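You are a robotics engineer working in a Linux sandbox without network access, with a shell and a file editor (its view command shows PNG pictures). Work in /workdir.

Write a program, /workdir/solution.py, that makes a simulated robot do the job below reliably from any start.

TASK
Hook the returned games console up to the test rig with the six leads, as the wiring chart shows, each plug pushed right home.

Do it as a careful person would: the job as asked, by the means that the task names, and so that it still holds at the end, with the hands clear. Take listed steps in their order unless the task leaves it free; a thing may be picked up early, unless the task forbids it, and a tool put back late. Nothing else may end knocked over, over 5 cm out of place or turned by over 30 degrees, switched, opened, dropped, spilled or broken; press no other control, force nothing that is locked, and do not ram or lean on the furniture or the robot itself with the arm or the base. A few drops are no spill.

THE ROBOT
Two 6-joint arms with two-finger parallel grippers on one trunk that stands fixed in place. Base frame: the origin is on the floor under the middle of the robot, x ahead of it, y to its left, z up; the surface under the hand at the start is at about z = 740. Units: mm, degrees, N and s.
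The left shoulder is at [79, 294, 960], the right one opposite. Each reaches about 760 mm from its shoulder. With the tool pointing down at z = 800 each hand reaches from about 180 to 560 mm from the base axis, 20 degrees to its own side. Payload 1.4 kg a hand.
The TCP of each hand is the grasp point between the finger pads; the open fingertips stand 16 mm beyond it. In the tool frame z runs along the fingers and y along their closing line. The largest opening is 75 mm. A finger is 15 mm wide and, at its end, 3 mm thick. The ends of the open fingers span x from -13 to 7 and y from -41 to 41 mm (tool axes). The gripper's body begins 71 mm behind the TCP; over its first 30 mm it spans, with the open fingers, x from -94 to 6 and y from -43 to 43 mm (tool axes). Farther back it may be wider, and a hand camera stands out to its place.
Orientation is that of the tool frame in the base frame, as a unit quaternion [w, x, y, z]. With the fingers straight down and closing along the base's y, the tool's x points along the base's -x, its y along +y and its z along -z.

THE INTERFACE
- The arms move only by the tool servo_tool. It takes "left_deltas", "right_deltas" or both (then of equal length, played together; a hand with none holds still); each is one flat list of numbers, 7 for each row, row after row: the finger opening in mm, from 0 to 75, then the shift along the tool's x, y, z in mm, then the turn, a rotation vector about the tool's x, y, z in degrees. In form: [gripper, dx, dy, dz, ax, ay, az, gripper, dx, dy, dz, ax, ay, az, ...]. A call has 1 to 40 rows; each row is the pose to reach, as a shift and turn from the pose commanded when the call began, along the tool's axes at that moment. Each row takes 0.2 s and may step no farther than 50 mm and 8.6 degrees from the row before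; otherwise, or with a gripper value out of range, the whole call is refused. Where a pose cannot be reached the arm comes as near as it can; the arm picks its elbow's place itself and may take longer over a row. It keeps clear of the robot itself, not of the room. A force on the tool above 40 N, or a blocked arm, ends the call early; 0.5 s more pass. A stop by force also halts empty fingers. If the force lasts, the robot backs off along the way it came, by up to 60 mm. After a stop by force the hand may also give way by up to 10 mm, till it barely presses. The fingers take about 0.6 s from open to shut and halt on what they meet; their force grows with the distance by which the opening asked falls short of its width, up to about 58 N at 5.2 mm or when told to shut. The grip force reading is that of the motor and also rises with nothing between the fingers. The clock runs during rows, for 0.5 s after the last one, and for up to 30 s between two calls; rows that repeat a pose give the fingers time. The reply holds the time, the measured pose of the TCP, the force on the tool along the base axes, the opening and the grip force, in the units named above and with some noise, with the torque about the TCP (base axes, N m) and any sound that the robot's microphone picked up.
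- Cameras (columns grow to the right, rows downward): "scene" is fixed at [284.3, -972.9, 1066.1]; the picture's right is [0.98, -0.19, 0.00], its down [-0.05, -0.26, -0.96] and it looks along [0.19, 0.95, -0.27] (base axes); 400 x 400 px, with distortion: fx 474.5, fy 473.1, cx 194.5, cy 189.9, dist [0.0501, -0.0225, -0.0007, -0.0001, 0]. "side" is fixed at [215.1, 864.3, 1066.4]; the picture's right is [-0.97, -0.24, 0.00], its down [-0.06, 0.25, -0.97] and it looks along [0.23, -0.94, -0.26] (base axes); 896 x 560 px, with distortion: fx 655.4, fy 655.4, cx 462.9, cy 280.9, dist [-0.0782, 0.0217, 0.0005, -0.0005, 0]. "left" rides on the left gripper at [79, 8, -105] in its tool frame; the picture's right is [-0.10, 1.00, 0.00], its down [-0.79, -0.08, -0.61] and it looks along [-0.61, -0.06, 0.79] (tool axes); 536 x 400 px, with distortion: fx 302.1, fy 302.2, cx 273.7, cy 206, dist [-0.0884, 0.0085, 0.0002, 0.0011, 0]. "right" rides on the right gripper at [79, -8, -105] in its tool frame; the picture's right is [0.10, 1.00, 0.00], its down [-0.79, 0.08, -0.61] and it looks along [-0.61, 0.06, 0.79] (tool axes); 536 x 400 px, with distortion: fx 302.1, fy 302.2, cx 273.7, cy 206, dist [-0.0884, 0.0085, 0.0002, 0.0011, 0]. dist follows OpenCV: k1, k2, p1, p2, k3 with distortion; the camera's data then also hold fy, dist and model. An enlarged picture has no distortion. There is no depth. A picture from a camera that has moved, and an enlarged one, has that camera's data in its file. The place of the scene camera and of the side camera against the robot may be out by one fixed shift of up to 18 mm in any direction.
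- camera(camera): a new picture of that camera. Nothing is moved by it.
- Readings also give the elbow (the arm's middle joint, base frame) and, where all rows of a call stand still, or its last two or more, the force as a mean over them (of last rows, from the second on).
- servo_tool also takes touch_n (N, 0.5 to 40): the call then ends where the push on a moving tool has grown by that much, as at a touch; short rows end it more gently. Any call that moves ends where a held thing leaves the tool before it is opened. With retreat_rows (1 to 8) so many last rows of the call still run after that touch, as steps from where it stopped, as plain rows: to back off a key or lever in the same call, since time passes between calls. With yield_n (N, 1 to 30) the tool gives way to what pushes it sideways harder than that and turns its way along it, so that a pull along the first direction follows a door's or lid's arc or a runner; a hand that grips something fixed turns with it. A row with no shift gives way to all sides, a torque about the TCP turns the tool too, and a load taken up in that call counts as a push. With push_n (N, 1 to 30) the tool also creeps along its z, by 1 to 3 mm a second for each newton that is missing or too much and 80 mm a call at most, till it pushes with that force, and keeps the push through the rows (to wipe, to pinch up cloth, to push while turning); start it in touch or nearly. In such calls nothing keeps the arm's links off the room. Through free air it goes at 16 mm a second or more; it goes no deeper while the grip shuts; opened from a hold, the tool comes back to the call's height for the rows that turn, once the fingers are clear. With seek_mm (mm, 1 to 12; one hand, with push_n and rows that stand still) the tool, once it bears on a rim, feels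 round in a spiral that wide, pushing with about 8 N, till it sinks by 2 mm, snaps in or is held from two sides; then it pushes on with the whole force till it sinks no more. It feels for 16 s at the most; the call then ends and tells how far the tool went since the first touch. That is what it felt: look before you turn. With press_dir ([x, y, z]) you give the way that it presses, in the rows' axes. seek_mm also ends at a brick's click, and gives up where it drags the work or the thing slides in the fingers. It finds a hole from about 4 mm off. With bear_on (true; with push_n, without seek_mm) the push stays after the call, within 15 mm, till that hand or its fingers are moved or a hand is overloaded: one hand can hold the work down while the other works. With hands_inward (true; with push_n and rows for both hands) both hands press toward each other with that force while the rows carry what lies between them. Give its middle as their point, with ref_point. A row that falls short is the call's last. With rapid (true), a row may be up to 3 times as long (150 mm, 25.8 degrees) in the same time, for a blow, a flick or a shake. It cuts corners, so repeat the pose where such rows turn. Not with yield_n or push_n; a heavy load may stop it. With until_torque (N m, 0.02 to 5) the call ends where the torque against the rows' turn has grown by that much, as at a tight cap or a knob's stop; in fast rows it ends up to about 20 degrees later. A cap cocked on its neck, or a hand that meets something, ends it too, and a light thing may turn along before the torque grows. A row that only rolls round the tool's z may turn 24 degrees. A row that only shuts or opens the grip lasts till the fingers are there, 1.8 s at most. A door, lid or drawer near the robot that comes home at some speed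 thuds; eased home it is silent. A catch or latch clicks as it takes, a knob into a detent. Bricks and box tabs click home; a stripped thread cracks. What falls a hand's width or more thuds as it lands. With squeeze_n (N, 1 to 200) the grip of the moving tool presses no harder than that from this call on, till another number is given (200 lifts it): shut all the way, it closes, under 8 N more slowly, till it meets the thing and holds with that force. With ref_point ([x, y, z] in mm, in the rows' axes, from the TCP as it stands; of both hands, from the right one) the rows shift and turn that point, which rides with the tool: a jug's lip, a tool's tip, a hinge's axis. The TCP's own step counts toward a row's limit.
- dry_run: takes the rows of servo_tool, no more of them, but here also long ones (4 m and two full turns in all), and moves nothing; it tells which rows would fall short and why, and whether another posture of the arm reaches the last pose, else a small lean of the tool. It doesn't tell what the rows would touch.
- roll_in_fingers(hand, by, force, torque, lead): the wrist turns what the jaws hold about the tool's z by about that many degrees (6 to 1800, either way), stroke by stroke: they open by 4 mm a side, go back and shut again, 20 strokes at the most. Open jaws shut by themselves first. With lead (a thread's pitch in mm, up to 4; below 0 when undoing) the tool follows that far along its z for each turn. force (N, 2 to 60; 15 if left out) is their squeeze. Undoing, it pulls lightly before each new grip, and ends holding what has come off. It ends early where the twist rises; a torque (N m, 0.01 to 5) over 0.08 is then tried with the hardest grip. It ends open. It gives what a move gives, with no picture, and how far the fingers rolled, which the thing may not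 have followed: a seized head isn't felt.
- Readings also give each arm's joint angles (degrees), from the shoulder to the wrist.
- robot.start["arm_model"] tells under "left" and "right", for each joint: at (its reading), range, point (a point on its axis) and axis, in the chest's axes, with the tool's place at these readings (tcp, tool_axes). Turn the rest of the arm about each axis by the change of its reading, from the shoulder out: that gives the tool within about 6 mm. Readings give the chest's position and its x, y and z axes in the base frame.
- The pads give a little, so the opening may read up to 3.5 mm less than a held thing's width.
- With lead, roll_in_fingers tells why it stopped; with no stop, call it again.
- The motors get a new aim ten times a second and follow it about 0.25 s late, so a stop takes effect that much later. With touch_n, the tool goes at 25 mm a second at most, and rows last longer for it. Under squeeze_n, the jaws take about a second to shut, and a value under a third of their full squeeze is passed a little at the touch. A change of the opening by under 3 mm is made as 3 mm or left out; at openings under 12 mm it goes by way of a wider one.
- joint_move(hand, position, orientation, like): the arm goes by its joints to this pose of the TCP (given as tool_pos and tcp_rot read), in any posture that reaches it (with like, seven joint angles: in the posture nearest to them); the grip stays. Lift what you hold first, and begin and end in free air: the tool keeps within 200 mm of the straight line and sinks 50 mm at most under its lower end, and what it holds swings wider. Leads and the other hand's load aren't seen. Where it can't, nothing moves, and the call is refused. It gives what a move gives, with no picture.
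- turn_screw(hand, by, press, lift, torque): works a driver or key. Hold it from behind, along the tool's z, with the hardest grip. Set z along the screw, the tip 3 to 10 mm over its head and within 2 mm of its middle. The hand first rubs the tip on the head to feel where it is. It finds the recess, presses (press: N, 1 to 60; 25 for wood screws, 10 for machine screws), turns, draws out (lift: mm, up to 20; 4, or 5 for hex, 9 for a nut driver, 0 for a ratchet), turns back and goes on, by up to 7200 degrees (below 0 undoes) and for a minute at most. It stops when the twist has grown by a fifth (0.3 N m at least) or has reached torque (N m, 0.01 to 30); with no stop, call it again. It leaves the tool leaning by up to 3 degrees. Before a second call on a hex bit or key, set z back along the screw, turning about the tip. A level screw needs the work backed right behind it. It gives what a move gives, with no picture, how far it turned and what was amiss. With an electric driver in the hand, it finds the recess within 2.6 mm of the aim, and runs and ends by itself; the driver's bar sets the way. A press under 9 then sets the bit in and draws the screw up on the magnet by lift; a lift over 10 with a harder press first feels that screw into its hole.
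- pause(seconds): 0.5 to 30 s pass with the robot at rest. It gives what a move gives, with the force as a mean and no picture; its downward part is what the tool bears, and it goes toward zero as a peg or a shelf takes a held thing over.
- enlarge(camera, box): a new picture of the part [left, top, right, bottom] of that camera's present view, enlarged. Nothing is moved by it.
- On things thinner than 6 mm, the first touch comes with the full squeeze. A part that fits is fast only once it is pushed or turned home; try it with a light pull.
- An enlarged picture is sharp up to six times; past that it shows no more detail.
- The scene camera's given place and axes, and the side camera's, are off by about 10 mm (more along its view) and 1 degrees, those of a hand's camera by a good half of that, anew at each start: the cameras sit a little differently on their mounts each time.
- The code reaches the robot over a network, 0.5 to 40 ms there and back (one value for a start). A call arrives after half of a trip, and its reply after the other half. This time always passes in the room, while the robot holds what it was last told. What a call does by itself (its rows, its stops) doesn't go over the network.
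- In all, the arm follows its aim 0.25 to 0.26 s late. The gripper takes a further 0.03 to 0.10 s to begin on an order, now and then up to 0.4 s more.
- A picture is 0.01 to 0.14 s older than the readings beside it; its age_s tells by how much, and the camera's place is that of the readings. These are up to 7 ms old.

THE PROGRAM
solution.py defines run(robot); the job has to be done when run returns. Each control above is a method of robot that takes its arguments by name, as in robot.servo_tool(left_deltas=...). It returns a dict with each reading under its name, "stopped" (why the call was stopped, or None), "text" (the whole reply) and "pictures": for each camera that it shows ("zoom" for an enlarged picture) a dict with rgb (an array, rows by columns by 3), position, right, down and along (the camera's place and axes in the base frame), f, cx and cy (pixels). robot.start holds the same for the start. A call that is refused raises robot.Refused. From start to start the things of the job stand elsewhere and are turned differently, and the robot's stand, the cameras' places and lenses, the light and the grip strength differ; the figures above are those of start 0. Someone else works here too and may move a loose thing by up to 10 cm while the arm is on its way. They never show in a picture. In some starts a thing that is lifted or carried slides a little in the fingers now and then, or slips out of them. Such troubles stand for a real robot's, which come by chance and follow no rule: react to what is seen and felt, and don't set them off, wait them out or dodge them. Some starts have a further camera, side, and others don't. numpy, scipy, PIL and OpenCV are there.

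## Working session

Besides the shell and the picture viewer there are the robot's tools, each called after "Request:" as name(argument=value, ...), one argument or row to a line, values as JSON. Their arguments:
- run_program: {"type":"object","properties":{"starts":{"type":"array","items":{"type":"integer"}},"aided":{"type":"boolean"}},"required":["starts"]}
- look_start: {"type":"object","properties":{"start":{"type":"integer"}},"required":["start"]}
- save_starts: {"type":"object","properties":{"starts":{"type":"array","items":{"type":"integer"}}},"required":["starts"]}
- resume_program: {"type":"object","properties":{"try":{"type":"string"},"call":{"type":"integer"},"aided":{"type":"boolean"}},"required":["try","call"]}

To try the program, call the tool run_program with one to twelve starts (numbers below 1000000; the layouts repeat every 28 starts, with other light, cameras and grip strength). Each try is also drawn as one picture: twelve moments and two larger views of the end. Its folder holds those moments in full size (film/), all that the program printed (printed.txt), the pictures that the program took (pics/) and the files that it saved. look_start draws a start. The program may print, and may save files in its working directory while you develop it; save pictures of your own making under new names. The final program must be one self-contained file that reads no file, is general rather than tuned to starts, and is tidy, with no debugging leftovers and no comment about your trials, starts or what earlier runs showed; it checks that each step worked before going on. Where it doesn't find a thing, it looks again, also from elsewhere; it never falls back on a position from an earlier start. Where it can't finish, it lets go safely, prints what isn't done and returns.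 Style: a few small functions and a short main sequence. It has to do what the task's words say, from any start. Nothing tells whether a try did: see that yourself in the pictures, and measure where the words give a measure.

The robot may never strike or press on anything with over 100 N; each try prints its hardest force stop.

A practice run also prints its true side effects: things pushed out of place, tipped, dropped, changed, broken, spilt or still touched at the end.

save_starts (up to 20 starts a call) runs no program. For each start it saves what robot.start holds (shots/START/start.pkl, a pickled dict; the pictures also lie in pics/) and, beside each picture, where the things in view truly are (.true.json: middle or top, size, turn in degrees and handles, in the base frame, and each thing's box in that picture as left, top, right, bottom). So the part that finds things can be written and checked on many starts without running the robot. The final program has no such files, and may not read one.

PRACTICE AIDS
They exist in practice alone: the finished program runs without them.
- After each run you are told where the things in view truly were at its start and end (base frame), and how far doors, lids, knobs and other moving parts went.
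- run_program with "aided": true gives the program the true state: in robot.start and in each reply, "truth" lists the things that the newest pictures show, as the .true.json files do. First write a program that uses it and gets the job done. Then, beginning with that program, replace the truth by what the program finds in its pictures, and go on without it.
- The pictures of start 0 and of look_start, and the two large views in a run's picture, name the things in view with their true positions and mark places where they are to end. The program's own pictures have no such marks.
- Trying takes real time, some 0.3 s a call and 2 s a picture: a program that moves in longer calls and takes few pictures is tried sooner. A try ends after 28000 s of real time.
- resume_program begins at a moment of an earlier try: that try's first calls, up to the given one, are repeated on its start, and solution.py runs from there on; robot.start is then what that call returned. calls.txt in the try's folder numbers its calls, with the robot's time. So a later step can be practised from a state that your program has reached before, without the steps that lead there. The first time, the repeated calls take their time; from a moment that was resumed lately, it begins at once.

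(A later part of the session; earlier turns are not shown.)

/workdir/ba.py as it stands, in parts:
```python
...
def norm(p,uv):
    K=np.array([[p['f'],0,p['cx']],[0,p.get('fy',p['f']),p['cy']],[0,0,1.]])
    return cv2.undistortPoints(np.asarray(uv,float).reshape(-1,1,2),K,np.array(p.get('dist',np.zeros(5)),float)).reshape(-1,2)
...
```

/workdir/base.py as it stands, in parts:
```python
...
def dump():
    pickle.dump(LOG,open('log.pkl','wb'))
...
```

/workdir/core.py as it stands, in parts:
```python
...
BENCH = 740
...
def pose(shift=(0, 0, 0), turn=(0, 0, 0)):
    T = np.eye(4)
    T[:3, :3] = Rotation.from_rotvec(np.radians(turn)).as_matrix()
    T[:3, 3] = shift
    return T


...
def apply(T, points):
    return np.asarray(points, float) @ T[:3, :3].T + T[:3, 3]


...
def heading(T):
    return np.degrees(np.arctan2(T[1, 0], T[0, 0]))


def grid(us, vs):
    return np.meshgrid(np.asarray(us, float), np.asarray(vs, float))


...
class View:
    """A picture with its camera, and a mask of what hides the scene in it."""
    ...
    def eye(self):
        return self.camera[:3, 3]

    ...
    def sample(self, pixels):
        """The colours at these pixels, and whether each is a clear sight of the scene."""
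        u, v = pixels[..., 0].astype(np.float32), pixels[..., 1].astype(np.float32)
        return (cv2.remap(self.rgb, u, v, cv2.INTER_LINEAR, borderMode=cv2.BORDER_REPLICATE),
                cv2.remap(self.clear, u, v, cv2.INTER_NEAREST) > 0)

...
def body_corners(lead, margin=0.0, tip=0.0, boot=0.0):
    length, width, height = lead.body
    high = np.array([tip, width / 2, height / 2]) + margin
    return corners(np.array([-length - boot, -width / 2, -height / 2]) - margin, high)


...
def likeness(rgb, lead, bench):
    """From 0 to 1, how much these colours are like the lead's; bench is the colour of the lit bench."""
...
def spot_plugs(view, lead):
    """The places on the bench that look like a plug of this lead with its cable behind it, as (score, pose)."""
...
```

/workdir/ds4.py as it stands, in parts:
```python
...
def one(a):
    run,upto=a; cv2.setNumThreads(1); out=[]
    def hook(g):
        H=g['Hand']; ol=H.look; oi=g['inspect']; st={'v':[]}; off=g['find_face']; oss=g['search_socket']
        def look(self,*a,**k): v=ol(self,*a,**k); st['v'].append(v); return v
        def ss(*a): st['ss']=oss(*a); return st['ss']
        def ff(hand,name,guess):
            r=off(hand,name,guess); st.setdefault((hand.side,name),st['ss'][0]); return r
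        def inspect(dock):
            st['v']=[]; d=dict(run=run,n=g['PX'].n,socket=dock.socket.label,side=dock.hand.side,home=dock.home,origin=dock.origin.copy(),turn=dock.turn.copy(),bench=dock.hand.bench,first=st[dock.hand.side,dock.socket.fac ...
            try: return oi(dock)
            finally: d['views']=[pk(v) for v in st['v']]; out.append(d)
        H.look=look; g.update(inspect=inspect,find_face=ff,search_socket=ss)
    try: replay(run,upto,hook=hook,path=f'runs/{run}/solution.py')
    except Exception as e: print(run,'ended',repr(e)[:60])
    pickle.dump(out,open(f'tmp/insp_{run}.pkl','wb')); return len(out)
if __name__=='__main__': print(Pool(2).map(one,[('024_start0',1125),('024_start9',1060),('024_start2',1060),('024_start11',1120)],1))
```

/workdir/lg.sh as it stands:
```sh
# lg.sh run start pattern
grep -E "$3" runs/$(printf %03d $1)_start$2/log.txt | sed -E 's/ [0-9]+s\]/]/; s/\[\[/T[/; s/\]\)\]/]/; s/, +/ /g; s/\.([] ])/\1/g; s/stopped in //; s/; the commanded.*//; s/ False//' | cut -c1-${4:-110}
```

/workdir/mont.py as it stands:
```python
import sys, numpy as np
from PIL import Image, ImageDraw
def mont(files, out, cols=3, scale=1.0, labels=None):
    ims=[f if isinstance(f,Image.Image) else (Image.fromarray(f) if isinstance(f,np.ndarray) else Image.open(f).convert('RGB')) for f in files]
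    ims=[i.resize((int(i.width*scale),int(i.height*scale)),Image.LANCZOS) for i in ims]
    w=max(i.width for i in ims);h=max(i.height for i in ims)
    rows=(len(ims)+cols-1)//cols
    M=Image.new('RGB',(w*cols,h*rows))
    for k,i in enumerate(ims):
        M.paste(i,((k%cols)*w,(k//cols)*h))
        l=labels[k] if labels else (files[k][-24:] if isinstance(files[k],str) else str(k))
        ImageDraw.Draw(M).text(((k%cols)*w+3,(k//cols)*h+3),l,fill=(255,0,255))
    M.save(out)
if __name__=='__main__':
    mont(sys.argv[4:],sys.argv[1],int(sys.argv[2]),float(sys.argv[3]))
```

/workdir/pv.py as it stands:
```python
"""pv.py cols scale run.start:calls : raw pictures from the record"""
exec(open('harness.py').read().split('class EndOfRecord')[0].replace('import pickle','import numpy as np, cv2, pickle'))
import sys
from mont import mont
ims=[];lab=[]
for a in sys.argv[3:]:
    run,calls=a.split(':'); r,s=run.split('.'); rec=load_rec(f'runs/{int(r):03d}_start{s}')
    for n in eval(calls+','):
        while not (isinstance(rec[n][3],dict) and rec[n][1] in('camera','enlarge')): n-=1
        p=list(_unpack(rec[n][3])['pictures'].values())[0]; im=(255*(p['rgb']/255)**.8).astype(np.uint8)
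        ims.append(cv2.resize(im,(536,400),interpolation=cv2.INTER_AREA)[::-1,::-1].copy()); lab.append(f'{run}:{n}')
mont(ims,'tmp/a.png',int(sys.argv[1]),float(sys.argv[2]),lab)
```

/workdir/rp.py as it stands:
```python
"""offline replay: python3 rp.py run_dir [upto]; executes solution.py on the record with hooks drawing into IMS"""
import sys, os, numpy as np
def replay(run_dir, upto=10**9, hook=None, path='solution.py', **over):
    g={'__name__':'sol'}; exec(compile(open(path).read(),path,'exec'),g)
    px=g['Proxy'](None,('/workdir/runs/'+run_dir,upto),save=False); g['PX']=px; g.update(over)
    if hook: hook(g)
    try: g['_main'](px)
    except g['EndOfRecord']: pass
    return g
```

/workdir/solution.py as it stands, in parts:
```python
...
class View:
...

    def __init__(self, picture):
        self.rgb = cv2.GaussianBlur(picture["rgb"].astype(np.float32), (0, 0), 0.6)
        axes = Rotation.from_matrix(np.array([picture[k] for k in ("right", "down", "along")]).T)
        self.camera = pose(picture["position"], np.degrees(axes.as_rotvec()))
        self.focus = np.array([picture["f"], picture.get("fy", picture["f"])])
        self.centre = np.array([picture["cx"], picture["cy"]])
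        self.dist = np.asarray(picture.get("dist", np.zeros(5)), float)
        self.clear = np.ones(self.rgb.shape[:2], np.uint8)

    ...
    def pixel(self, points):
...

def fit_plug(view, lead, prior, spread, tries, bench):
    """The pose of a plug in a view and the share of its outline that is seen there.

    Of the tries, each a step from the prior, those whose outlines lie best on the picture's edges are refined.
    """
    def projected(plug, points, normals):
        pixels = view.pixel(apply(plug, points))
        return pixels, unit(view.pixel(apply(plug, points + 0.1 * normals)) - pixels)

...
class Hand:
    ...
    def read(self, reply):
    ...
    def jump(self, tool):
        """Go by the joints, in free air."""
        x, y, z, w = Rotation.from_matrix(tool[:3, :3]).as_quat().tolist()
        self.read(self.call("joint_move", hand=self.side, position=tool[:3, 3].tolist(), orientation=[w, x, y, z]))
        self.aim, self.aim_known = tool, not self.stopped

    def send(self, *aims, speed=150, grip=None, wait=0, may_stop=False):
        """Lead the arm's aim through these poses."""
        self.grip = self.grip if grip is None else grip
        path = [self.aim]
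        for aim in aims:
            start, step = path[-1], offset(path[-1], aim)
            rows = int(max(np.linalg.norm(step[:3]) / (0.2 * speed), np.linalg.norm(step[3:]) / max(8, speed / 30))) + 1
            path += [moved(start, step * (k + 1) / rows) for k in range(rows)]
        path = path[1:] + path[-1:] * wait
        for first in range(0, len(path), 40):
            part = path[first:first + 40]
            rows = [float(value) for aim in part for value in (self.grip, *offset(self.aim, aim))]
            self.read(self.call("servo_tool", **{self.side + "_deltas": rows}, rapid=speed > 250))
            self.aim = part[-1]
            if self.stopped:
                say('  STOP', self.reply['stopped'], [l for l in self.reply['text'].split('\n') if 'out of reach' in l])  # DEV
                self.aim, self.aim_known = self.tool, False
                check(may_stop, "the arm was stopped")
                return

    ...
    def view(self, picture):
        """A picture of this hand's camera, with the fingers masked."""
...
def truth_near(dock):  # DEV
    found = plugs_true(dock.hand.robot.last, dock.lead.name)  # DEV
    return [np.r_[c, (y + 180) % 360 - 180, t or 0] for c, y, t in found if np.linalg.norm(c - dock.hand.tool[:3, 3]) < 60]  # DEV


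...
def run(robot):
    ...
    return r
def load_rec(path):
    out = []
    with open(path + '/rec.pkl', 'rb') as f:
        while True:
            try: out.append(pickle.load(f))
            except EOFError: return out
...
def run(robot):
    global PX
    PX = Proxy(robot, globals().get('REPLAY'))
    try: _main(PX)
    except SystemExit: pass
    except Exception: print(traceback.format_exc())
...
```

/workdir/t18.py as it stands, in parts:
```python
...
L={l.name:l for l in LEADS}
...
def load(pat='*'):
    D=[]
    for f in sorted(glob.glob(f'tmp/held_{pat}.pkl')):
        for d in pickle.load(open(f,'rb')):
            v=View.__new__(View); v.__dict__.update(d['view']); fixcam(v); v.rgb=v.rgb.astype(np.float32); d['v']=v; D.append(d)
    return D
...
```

```bash
cd /workdir; python3 pv.py 4 0.75 24.11:60,62,64,68,125,128,186,188 24.2:455,460,469,501
```

```text
(no output)
```

View /workdir/tmp/a.png

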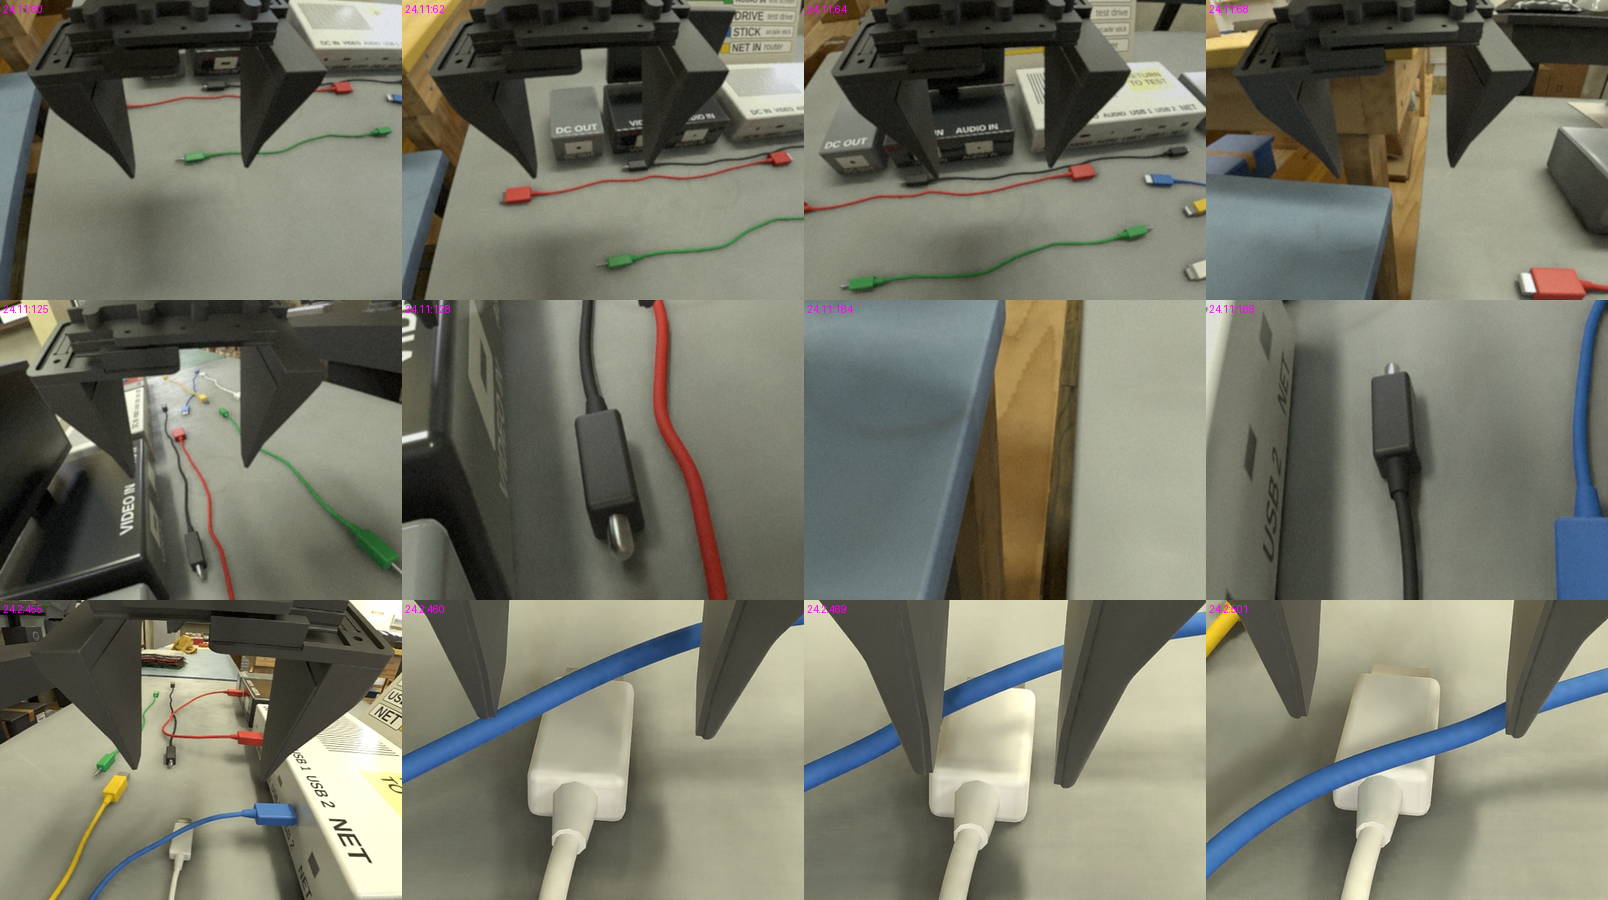

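```bash
cd /workdir; ls shots | tr '\n' ' '; cat tmp/ds4.out; cat > t26.py <<'E'
import json,glob,numpy as np
for s in range(28):
    T={}
    for f in glob.glob(f'shots/{s}/pics/*.true.json'):
        t=json.load(open(f)); t=t['things'] if isinstance(t,dict) else t
        for x in t: T[x['name'],tuple(np.round(x.get('centre',x.get('top',[0,0,0]))).astype(int).tolist())]=x
    con=[k[1] for k in T if 'onsole' in k[0] and 'lead' not in k[0]]
    if s==0: print(sorted(set(k[0] for k in T)))
    out=[]
    for c in ('black','red','green','white','blue','yellow'):
        P=sorted([k[1] for k in T if k[0]==c+' plug'],key=lambda p:abs(p[1]+40))
        out.append(c[:3]+' '+' '.join(f'{p[0]},{p[1]}' for p in (P or [k[1] for k in T if k[0]==c+' lead'])))
    print(s,con,' | '.join(out))
E
python3 t26.py
```

```text
0 1 10 11 12 13 14 15 16 17 18 19 2 20 21 22 23 24 25 26 27 3 4 5 6 7 8 9 ['black lead', 'black plug', 'blue lead', 'blue plug', 'green lead', 'green plug', 'red lead', 'red plug', 'white lead', 'white plug', 'yellow lead']
0 [] bla 314,-110 279,305 | red 495,4 499,419 | gre 393,34 384,370 | whi 354,-26 327,-351 | blu 451,-99 483,-515 | yel 384,-291
1 [] bla 380,36 398,453 | red 487,-6 500,409 | gre 429,11 358,338 | whi 345,-47 359,-374 | blu 471,-134 494,-550 | yel 395,-248
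2 [] bla 413,-38 348,375 | red 480,-42 495,373 | gre 334,-70 323,265 | whi 445,-174 445,-501 | blu 486,-150 505,-567 | yel 354,-326
3 [] bla 362,-16 358,402 | red 478,76 460,490 | gre 427,74 454,409 | whi 445,-74 445,-401 | blu 479,-3 492,-420 | yel 322,-178
4 [] bla 312,-188 385,223 | red 478,-67 491,348 | gre 386,-47 425,287 | whi 378,-225 379,-552 | blu 473,-221 494,-638 | yel 323,-297
5 [] bla 356,-180 409,234 | red 478,-84 490,331 | gre 445,-66 445,270 | whi 276,-120 353,-438 | blu 350,-93 471,-490 | yel 405,-388
6 [] bla 374,-49 280,354 | red 478,3 495,418 | gre 250,-93 378,217 | whi 445,-124 445,-451 | blu 488,-100 495,-517 | yel 352,-300
7 [] bla 342,88 441,494 | red 371,-18 362,397 | gre 431,60 461,395 | whi 316,-20 373,-342 | blu 445,-33 424,-440 | yel 468,-326
8 [] bla 298,-98 379,312 | red 480,-5 480,410 | gre 386,44 427,378 | whi 344,-44 365,-370 | blu 481,-141 532,-555 | yel 406,-291
9 [] bla 305,11 400,417 | red 507,-12 506,403 | gre 373,9 335,341 | whi 354,-63 348,-390 | blu 453,-86 357,-488 | yel 404,-283
10 [] bla 335,37 356,454 | red 485,48 499,463 | gre 426,46 440,382 | whi 335,-49 359,-375 | blu 478,-83 525,-497 | yel 443,-263
11 [] bla 500,-87 509,331 | red 488,92 484,507 | gre 392,51 381,387 | whi 331,-15 338,-341 | blu 456,-27 341,-427 | yel 429,-271
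12 [] bla 312,-80 346,336 | red 496,-2 483,413 | gre 438,78 428,414 | whi 363,-79 440,-396 | blu 465,-107 494,-523 | yel 334,-220
13 [] bla 281,7 399,407 | red 480,45 480,460 | gre 445,84 445,420 | whi 312,1 321,-326 | blu 444,-32 487,-447 | yel 292,-128
14 [] bla 353,-53 328,364 | red 478,4 488,419 | gre 391,52 394,388 | whi 445,-124 445,-451 | blu 479,-106 466,-523 | yel 308,-227
15 [] bla 411,3 375,419 | red 502,35 492,450 | gre 374,-25 345,309 | whi 321,-75 341,-401 | blu 455,-75 482,-491 | yel 417,-324
16 [] bla 291,-134 269,283 | red 489,-6 482,409 | gre 430,23 447,358 | whi 365,-16 367,-343 | blu 490,-110 474,-526 | yel 333,-272
17 [] bla 349,-154 409,259 | red 502,-69 489,346 | gre 360,-72 370,264 | whi 446,-206 443,-533 | blu 505,-174 485,-590 | yel 420,-314
18 [] bla 381,109 339,522 | red 369,30 376,444 | gre 446,180 460,516 | whi 317,87 334,-239 | blu 470,27 483,-390 | yel 430,-160
19 [] bla 338,-57 368,360 | red 486,-39 478,376 | gre 387,-28 431,305 | whi 377,-131 321,-452 | blu 459,-127 455,-544 | yel 385,-349
20 [] bla 379,-72 376,346 | red 499,-108 500,307 | gre 431,-94 460,241 | whi 354,-154 278,-472 | blu 448,-183 469,-600 | yel 412,-385
21 [] bla 367,-51 371,367 | red 486,48 495,463 | gre 446,125 387,456 | whi 445,-25 455,-351 | blu 508,-46 491,-462 | yel 365,-181
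22 [] bla 377,-80 412,336 | red 369,-210 487,188 | gre 496,-108 439,223 | whi 445,-204 439,-531 | blu 480,-180 480,-596 | yel 392,-321
23 [] bla 285,-12 379,395 | red 476,-5 477,410 | gre 437,29 429,365 | whi 444,-104 436,-431 | blu 482,-128 504,-544 | yel 329,-219
24 [] bla 392,-1 333,412 | red 480,-6 507,408 | gre 449,83 433,418 | whi 445,-124 445,-451 | blu 480,-79 480,-496 | yel 323,-212
25 [] bla 257,-157 389,239 | red 478,-65 496,350 | gre 429,-51 438,285 | whi 430,-254 443,-581 | blu 444,-159 483,-574 | yel 362,-316
26 [] bla 286,-124 327,291 | red 480,-55 480,360 | gre 432,5 445,341 | whi 340,-154 434,-468 | blu 474,-154 471,-571 | yel 366,-346
27 [] bla 294,-79 311,338 | red 493,26 495,441 | gre 348,-36 379,299 | whi 445,-125 445,-451 | blu 490,-120 498,-537 | yel 339,-189
```

```bash
cd /workdir; cat tmp/ds4.out; sh lg.sh 24 9 '.' 120 | awk -F'[][]' '($2>=838 && $2<=855)' | grep -v -E 'INSPECT|face' | tail -12; python3 pv.py 4 0.75 24.9:831,833,835,851,866,868,870,886 24.2:446,448,450,452
```

```text
[838] hold (0 -12 25) 76.43
[841] plug [409.4 256.4 745.6] 105.57 [4 0.5 -0.4 -4.1 1.2 0.6] 0.71
[842] line [0.4 -1.1 -0.1] [0.2 0 -0.2 0.2 0.2 0.1]
[843] plug [407 257.5 744.7] 106.27 [1.7 2 -0.8 -0.4 0.1 0.7] 0.84
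[843] hold (0 -12 25) 84.76
[844] line [-2 0.6 -2.4] [0.1 -0.2 -0.5 0.3 0 0.1]
[845] line [0.6 -0.5 1.2] [0.1 -0.2 -0.1 -0.1 0 -0.2]
[846] plug [403.5 260.6 742.8] 106.89 [4 2.7 -1.6 0.3 1 0.7] 0.83
[847] down [-2.6 -3.1 4 ]
[848] width -0.1
[851] line [1.5 31.4 -3.4] [1.6 -0.4 -0.6 -0.7 -1.5 0.9]
[853] FAILED green the hand is held back
```

View /workdir/tmp/a.png

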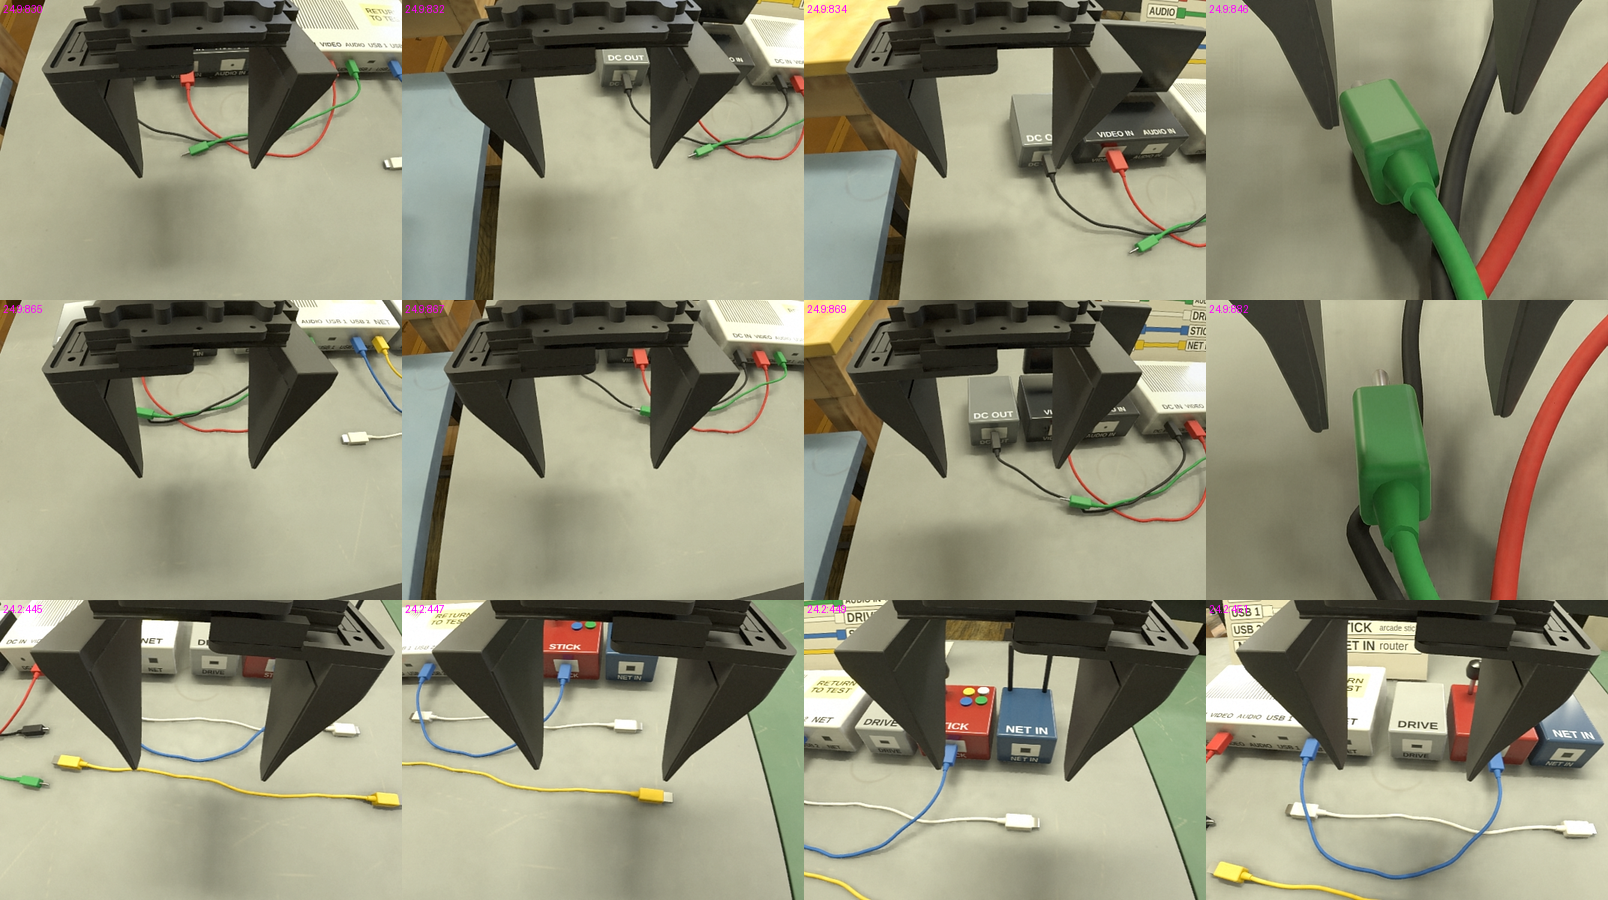

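```bash
cd /workdir; cat > ov.py <<'E'
"""ov.py run.start calls : overlays of the plug fits made at these calls; dumps them to tmp/fits_<run>.pkl"""
from rp import *
import sys,pickle,cv2
from mont import mont
r,s=sys.argv[1].split('.'); run=f'{int(r):03d}_start{s}'; calls=eval(sys.argv[2]+','); ims=[];lab=[];out=[]
def hook(g):
    of=g['fit_plug']
    def fit(v,lead,prior,spread,tries,bench):
        P,q=of(v,lead,prior,spread,tries,bench); n=g['PX'].n
        if n in calls:
            im=(255*(v.rgb/255)**.7).astype(np.uint8).copy()
            for T,c in ((prior,(0,255,255)),(P,(255,0,255))):
                for u in v.pixel(g['apply'](T,g['outline'](v,lead,T)[0])): cv2.circle(im,tuple((u*16).astype(int).tolist()),22,c,-1,cv2.LINE_AA,4)
            ims.append(cv2.resize(im,(536,400),interpolation=cv2.INTER_AREA)[::-1,::-1].copy()); lab.append(f'{n} {q:.2f}')
            out.append((n,v.__dict__,lead.name,prior,spread,tries,bench))
        return P,q
    g['fit_plug']=fit
replay(run,max(calls),hook=hook,path=f'runs/{run}/solution.py')
pickle.dump(out,open(f'tmp/fits_{run}.pkl','wb')); mont(ims,'tmp/a.png',4,0.7,lab)
E
time python3 ov.py 24.11 69,126,128,188; cat tmp/ds4.out
```

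```text
[75 76s] FAILED black no plug is seen there
[104 106s] FAILED black no plug is seen there
[131 140s] FAILED black the hand is held back
[160 172s] FAILED black the hand is held back
real	1m1.079s
user	0m43.925s
sys	0m0.422s
```

View /workdir/tmp/a.png

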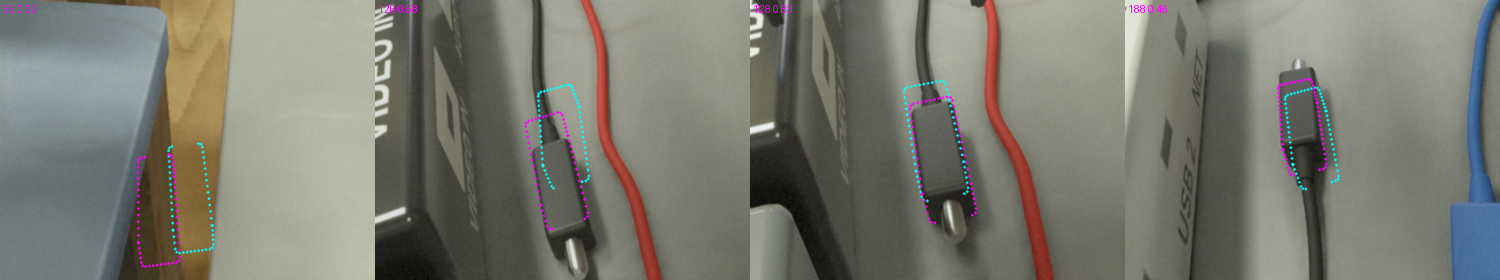

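```bash
cd /workdir; cat tmp/ds4.out; cat > ds5.py <<'E'
"""dump survey and hover views (whole pictures) with the truth, straight from the records"""
from rp import *
import sys,pickle,cv2
from multiprocessing import Pool
def one(run):
    cv2.setNumThreads(1)
    g=replay(run,upto=48,path=f'runs/{run}/solution.py',hook=lambda g:g.update(HS=[],_H=g['Hand'].__init__) or setattr(g['Hand'],'__init__',lambda s,*a:(g['HS'].append(s),g['_H'](s,*a))[1]))
    H={h.side:h for h in g['HS']}; rec=g['load_rec']('runs/'+run); out=[]; known={}; last=None
    log={}
    for l in open(f'runs/{run}/log.txt'): log.setdefault(int(l[1:].split()[0]),[]).append(l.split('] ',1)[1])
    for e in rec[1:]:
        if isinstance(e[3],str): continue
        if e[1] in('servo_tool','joint_move'): last=e[3]
        if e[1]!='camera': continue
        h=H[e[2]['camera']]; r=g['_unpack'](e[3]); h.read(last)
        if h.opening<70: continue
        z=h.tool[2,3]; nxt=' '.join(log.get(e[0]+1,[]))
        kind='survey' if z>895 else 'hover' if nxt.startswith('plug') else None
        if not kind: continue
        v=h.view(r['pictures'][h.side]); d=dict(v.__dict__); d['rgb']=np.uint8(d['rgb']+.5)
        T={c:g['plugs_true'](r,c) for c in('black','red','green','white','blue')}
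        out.append(dict(run=run,n=e[0],kind=kind,side=h.side,view=d,truth=T,bench=h.bench,faces={k:(f if f.ndim==1 else f[:3,3]) for k,f in h.faces.items()}))
    pickle.dump(out,open(f'tmp/wide_{run}.pkl','wb')); return len(out)
if __name__=='__main__': print(Pool(2).map(one,sys.argv[1:],1))
E
time python3 ds5.py 024_start0 024_start2 024_start9 024_start11 022_start8 022_start9 2>&1 | tail -3
```

```text
[89, 224, 112, 163, 88, 109]
real	1m27.634s
user	1m23.043s
sys	0m2.392s
```

```bash
cd /workdir; cat tmp/ds4.out; ls -la tmp/insp_*; cat > t27.py <<'E'
from t18 import *
import importlib
from mont import mont
def loadw():
    D=[]
    for f in sorted(glob.glob('tmp/wide_*.pkl')):
        D+=pickle.load(open(f,'rb'))
    return D
def view(d):
    v=View.__new__(View); v.__dict__.update(d['view']); v.rgb=v.rgb.astype(np.float32); return v
def loose(d,c): return [(p,y) for p,y,t in d['truth'][c] if p[2]<760]
def visible(v,lead,p,y):
    P=pose(p,(0,0,y))@pose((lead.body[0]/2,0,0)); return v.sample(v.pixel(apply(P,body_corners(lead,8,6,10)))[None])[1].all()
def one(a):
    d,c=a; v=view(d); lead=L[c]; sp=spot_plugs(v,lead); T=loose(d,c); res=[]; used=set()
    for p,y in T:
        m=[(i,s,P) for i,(s,P) in enumerate(sp) if np.linalg.norm(apply(P,(-lead.body[0]/2,0,0))[:2]-p[:2])<45]
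        used|={i for i,_,_ in m}
        if m: i,s,P=m[0]; res.append(('hit',s,(heading(P)-y+180)%360-180,p,d['run'],d['n'],d['kind']))
        elif visible(v,lead,p,y): res.append(('miss',0,0,p,d['run'],d['n'],d['kind']))
    for i,(s,P) in enumerate(sp):
        mid=apply(P,(-lead.body[0]/2,0,0))
        if i not in used and mid[0]<(d['faces']['rig'][0]+5) and not any(np.linalg.norm(mid[:2]-p[:2])<70 for p,y,t in d['truth'][c]): res.append(('false',s,0,mid,d['run'],d['n'],d['kind']))
    return res
def report(cols,every=1):
    D=loadw()[::every]
    for c in cols:
        R=sum(Pool(2).map(one,[(d,c) for d in D if d['side']==L[c].hand]),[])
        hit=[r for r in R if r[0]=='hit']; rev=[r for r in hit if abs(r[2])>40]; miss=[r for r in R if r[0]=='miss']; fal=[r for r in R if r[0]=='false']
        print(c,'hits',len(hit),'score pct',np.percentile([r[1] for r in hit],[5,25,50]).round(2).tolist(),'reversed',len(rev),'miss',len(miss),'false',len(fal),'top',sorted(round(float(r[1]),2) for r in fal)[-5:])
        for k,rs in (('rev',rev),('miss',miss),('false',sorted(fal,key=lambda r:-r[1]))): print('  ',k,' '.join(f"{r[4][1:3]}.{r[4][9:]}:{r[5]}{r[6][0]}({r[3][0]:.0f},{r[3][1]:.0f})" for r in rs[:9]))
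if __name__=='__main__': cv2.setNumThreads(1); report(sys.argv[1:])
E
time python3 t27.py black red green white blue
```

```text
ls: cannot access 'tmp/insp_*': No such file or directory
multiprocessing.pool.RemoteTraceback: 
"""
Traceback (most recent call last):
  File "/workdir/t27.py", line 15, in one
    d,c=a; v=view(d); lead=L[c]; sp=spot_plugs(v,lead); T=loose(d,c); res=[]; used=set()
                                    ~~~~~~~~~~^^^^^^^^
  File "/workdir/core.py", line 366, in spot_plugs
    xs, ys = grid(np.arange(150, 600, step), view.eye[1] + np.arange(-260, 260, step))
                                             ^^^^^^^^
  File "/workdir/core.py", line 105, in eye
    return self.camera[:3, 3]
           ^^^^^^^^^^^
AttributeError: 'View' object has no attribute 'camera'
"""

The above exception was the direct cause of the following exception:

Traceback (most recent call last):
  File "/workdir/t27.py", line 32, in <module>
    if __name__=='__main__': cv2.setNumThreads(1); report(sys.argv[1:])
                                                   ~~~~~~^^^^^^^^^^^^^^
  File "/workdir/t27.py", line 28, in report
    R=sum(Pool(2).map(one,[(d,c) for d in D if d['side']==L[c].hand]),[])
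          ~~~~~~~~~~~^^^^^^^^^^^^^^^^^^^^^^^^^^^^^^^^^^^^^^^^^^^^^^^^
AttributeError: 'View' object has no attribute 'camera'

real	0m40.230s
user	0m35.365s
sys	0m3.071s
```

```bash
cd /workdir; sed -i "s/v.__dict__.update(d\['view'\]); v.rgb=v.rgb.astype(np.float32); return v/v.__dict__.update(d['view']); fixcam(v); v.rgb=v.rgb.astype(np.float32); return v/" t27.py; time python3 t27.py black red green white blue
```

```text
black hits 172 score pct [0.3, 0.54, 0.7] reversed 5 miss 42 false 339 top [0.8, 0.86, 0.86, 0.98, 1.0]
   rev 24.11:121s(509,331) 24.11:1167s(509,330) 24.11:1248s(500,-85) 24.11:1890s(509,330) 24.11:1892s(509,330)
   miss 22.8:17s(379,312) 22.8:151s(379,312) 22.8:204s(379,312) 22.8:251s(379,312) 22.8:297s(379,312) 22.8:299s(379,312) 22.8:404s(379,312) 24.11:15s(500,-87) 24.11:19s(509,331)
   false 24.2:1789h(528,-129) 24.2:1783h(524,-134) 22.9:522s(526,-77) 22.9:424h(514,-110) 22.9:370h(519,-103) 22.9:422s(526,-78) 22.9:443s(526,-76) 24.0:132s(536,-27) 24.2:899s(463,515)
red hits 145 score pct [0.48, 0.8, 0.98] reversed 3 miss 16 false 3 top [0.25, 0.25, 0.26]
   rev 22.8:13s(480,-5) 22.9:23s(507,-12) 24.9:20s(506,403)
   miss 22.9:177s(507,-12) 22.9:232s(507,-12) 24.11:17s(488,92) 24.11:60s(488,92) 24.11:87s(488,92) 24.11:125h(488,92) 24.11:144s(488,92) 24.11:173s(488,92) 24.11:190h(488,92)
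   false 22.8:251s(402,201) 22.8:460s(402,198) 22.8:253s(403,196)
green hits 332 score pct [0.84, 1.09, 1.09] reversed 5 miss 11 false 767 top [0.64, 0.64, 0.91, 0.92, 0.94]
   rev 22.9:234h(373,9) 24.2:946s(312,174) 24.9:391s(372,8) 24.9:460h(372,8) 24.9:758s(376,10)
   miss 22.9:414s(382,338) 22.9:435s(382,338) 22.9:514s(382,338) 24.11:117s(392,51) 24.11:190h(392,51) 24.11:1888s(356,273) 24.2:857s(477,-59) 24.2:901s(478,-57) 24.2:944s(476,-55)
   false 24.2:641s(295,672) 24.2:859s(297,672) 24.2:237s(293,671) 24.9:127s(348,247) 22.9:414s(408,253) 22.9:13s(354,250) 22.9:222s(352,173) 22.9:360s(409,244) 24.9:758s(414,202)
white hits 181 score pct [0.59, 0.89, 0.98] reversed 3 miss 86 false 146 top [0.66, 0.69, 0.69, 0.7, 0.78]
   rev 24.2:522s(457,-489) 24.2:706h(457,-489) 24.2:1377s(457,-489)
   miss 22.8:39s(344,-44) 22.8:39s(365,-370) 22.8:52s(344,-44) 22.8:52s(365,-370) 22.8:103s(344,-44) 22.8:103s(365,-370) 22.8:353s(344,-44) 22.8:353s(365,-370) 22.8:507s(344,-44)
   false 24.11:612s(506,-44) 24.11:680s(510,54) 22.9:544h(489,120) 24.11:501s(509,54) 24.11:559s(510,57) 24.11:47s(510,-52) 24.2:1732h(500,-175) 24.11:622s(509,53) 24.2:1708h(525,127)
blue hits 97 score pct [1.05, 1.08, 1.09] reversed 0 miss 4 false 168 top [0.47, 0.47, 0.48, 0.53, 0.68]
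   rev 
   miss 24.11:39s(456,-27) 24.11:493s(456,-27) 24.11:614s(456,-27) 24.2:63s(505,-567)
   false 24.2:1705h(523,-234) 24.9:584s(518,-431) 22.9:538s(518,-430) 24.9:956s(530,-474) 24.9:582s(528,-477) 24.11:676s(534,-375) 24.2:1352s(532,-486) 24.2:1393h(530,-512) 24.9:958s(518,-429)
real	3m19.070s
user	3m0.793s
sys	0m14.737s
```

```bash
cd /workdir; cat > t28.py <<'E'
from t27 import *
def rect(v,lead,step=1.5):
    xs, ys = grid(np.arange(150, 600, step), v.eye[1] + np.arange(-260, 260, step))
    points = np.stack([xs, ys, np.full_like(xs, BENCH + lead.body[2] / 2)], -1)
    colours, seen = v.sample(v.pixel(points)); colours[~seen] = np.median(colours[seen], 0)
    return colours,seen
if __name__=='__main__':
    ims=[];lab=[]
    for a in sys.argv[1:]:
        run,n,c=a.split(':'); r,s=run.split('.'); d=[d for d in pickle.load(open(f'tmp/wide_{int(r):03d}_start{s}.pkl','rb')) if d['n']==int(n)][0]
        v=view(d); lead=L[c]; col,seen=rect(v,lead); like=likeness(col,lead,np.float32(cv2.medianBlur(np.uint8(col),41)))*seen
        A=np.uint8(col).copy(); 
        for s,P in spot_plugs(v,lead):
            u=lambda p:(int((p[0]-150)/1.5),int((p[1]-v.eye[1]+260)/1.5))
            cv2.arrowedLine(A,u(apply(P,(-lead.body[0],0,0))),u(apply(P,(10,0,0))),(255,0,255),1)
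        B=np.uint8(255*like)[...,None].repeat(3,2)
        ims.append(np.vstack([np.transpose(X,(1,0,2))[::-1,::-1][:230] for X in (A,B)]).copy()); lab.append(a)
    mont(ims,'tmp/a.png',4,1.12,lab)
E
python3 t28.py 22.8:17:black 22.8:299:black 24.11:15:black 24.11:19:black 22.8:39:white 22.8:103:white 24.11:121:black 24.11:17:red; cat tmp/ds4.out
```

```text
(no output)
```

View /workdir/tmp/a.png

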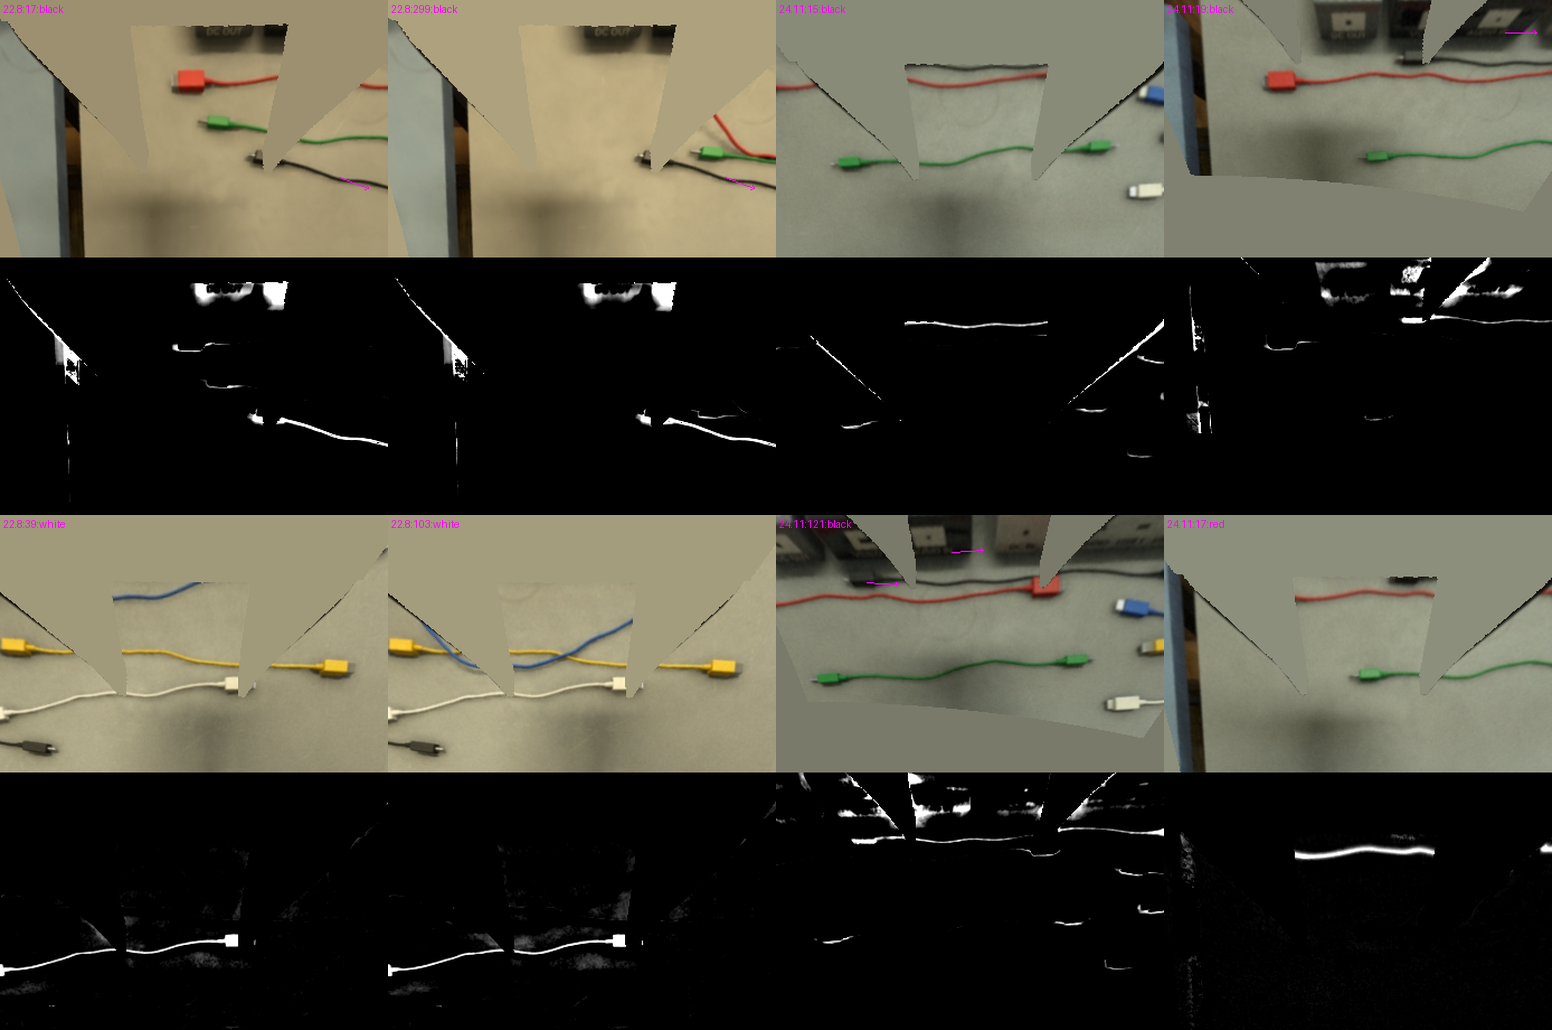

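```bash
cd /workdir; cat tmp/ds4.out; ls runs/024_start11/film | head -20; python3 - <<'E'
import cv2,glob,numpy as np
a=cv2.imread('start0/pics/000_side.png'); print(a.shape)
f=sorted(glob.glob('runs/024_start11/film/*'))
b=cv2.imread(f[0]); print(b.shape)
import json
c=cv2.imread(glob.glob('shots/0/pics/*side.png')[0]); d=cv2.imread(glob.glob('shots/0/pics/*scene.png')[0])
cv2.imwrite('tmp/a.png',np.hstack([c,cv2.resize(d,(560,560))]))
E
```

```text
00_0s.png
01_97s.png
02_196s.png
03_471s.png
04_724s.png
05_1102s.png
06_1509s.png
07_2206s.png
08_2579s.png
09_3179s.png
10_3723s.png
11_4417s.png
(560, 896, 3)
(400, 640, 3)
```

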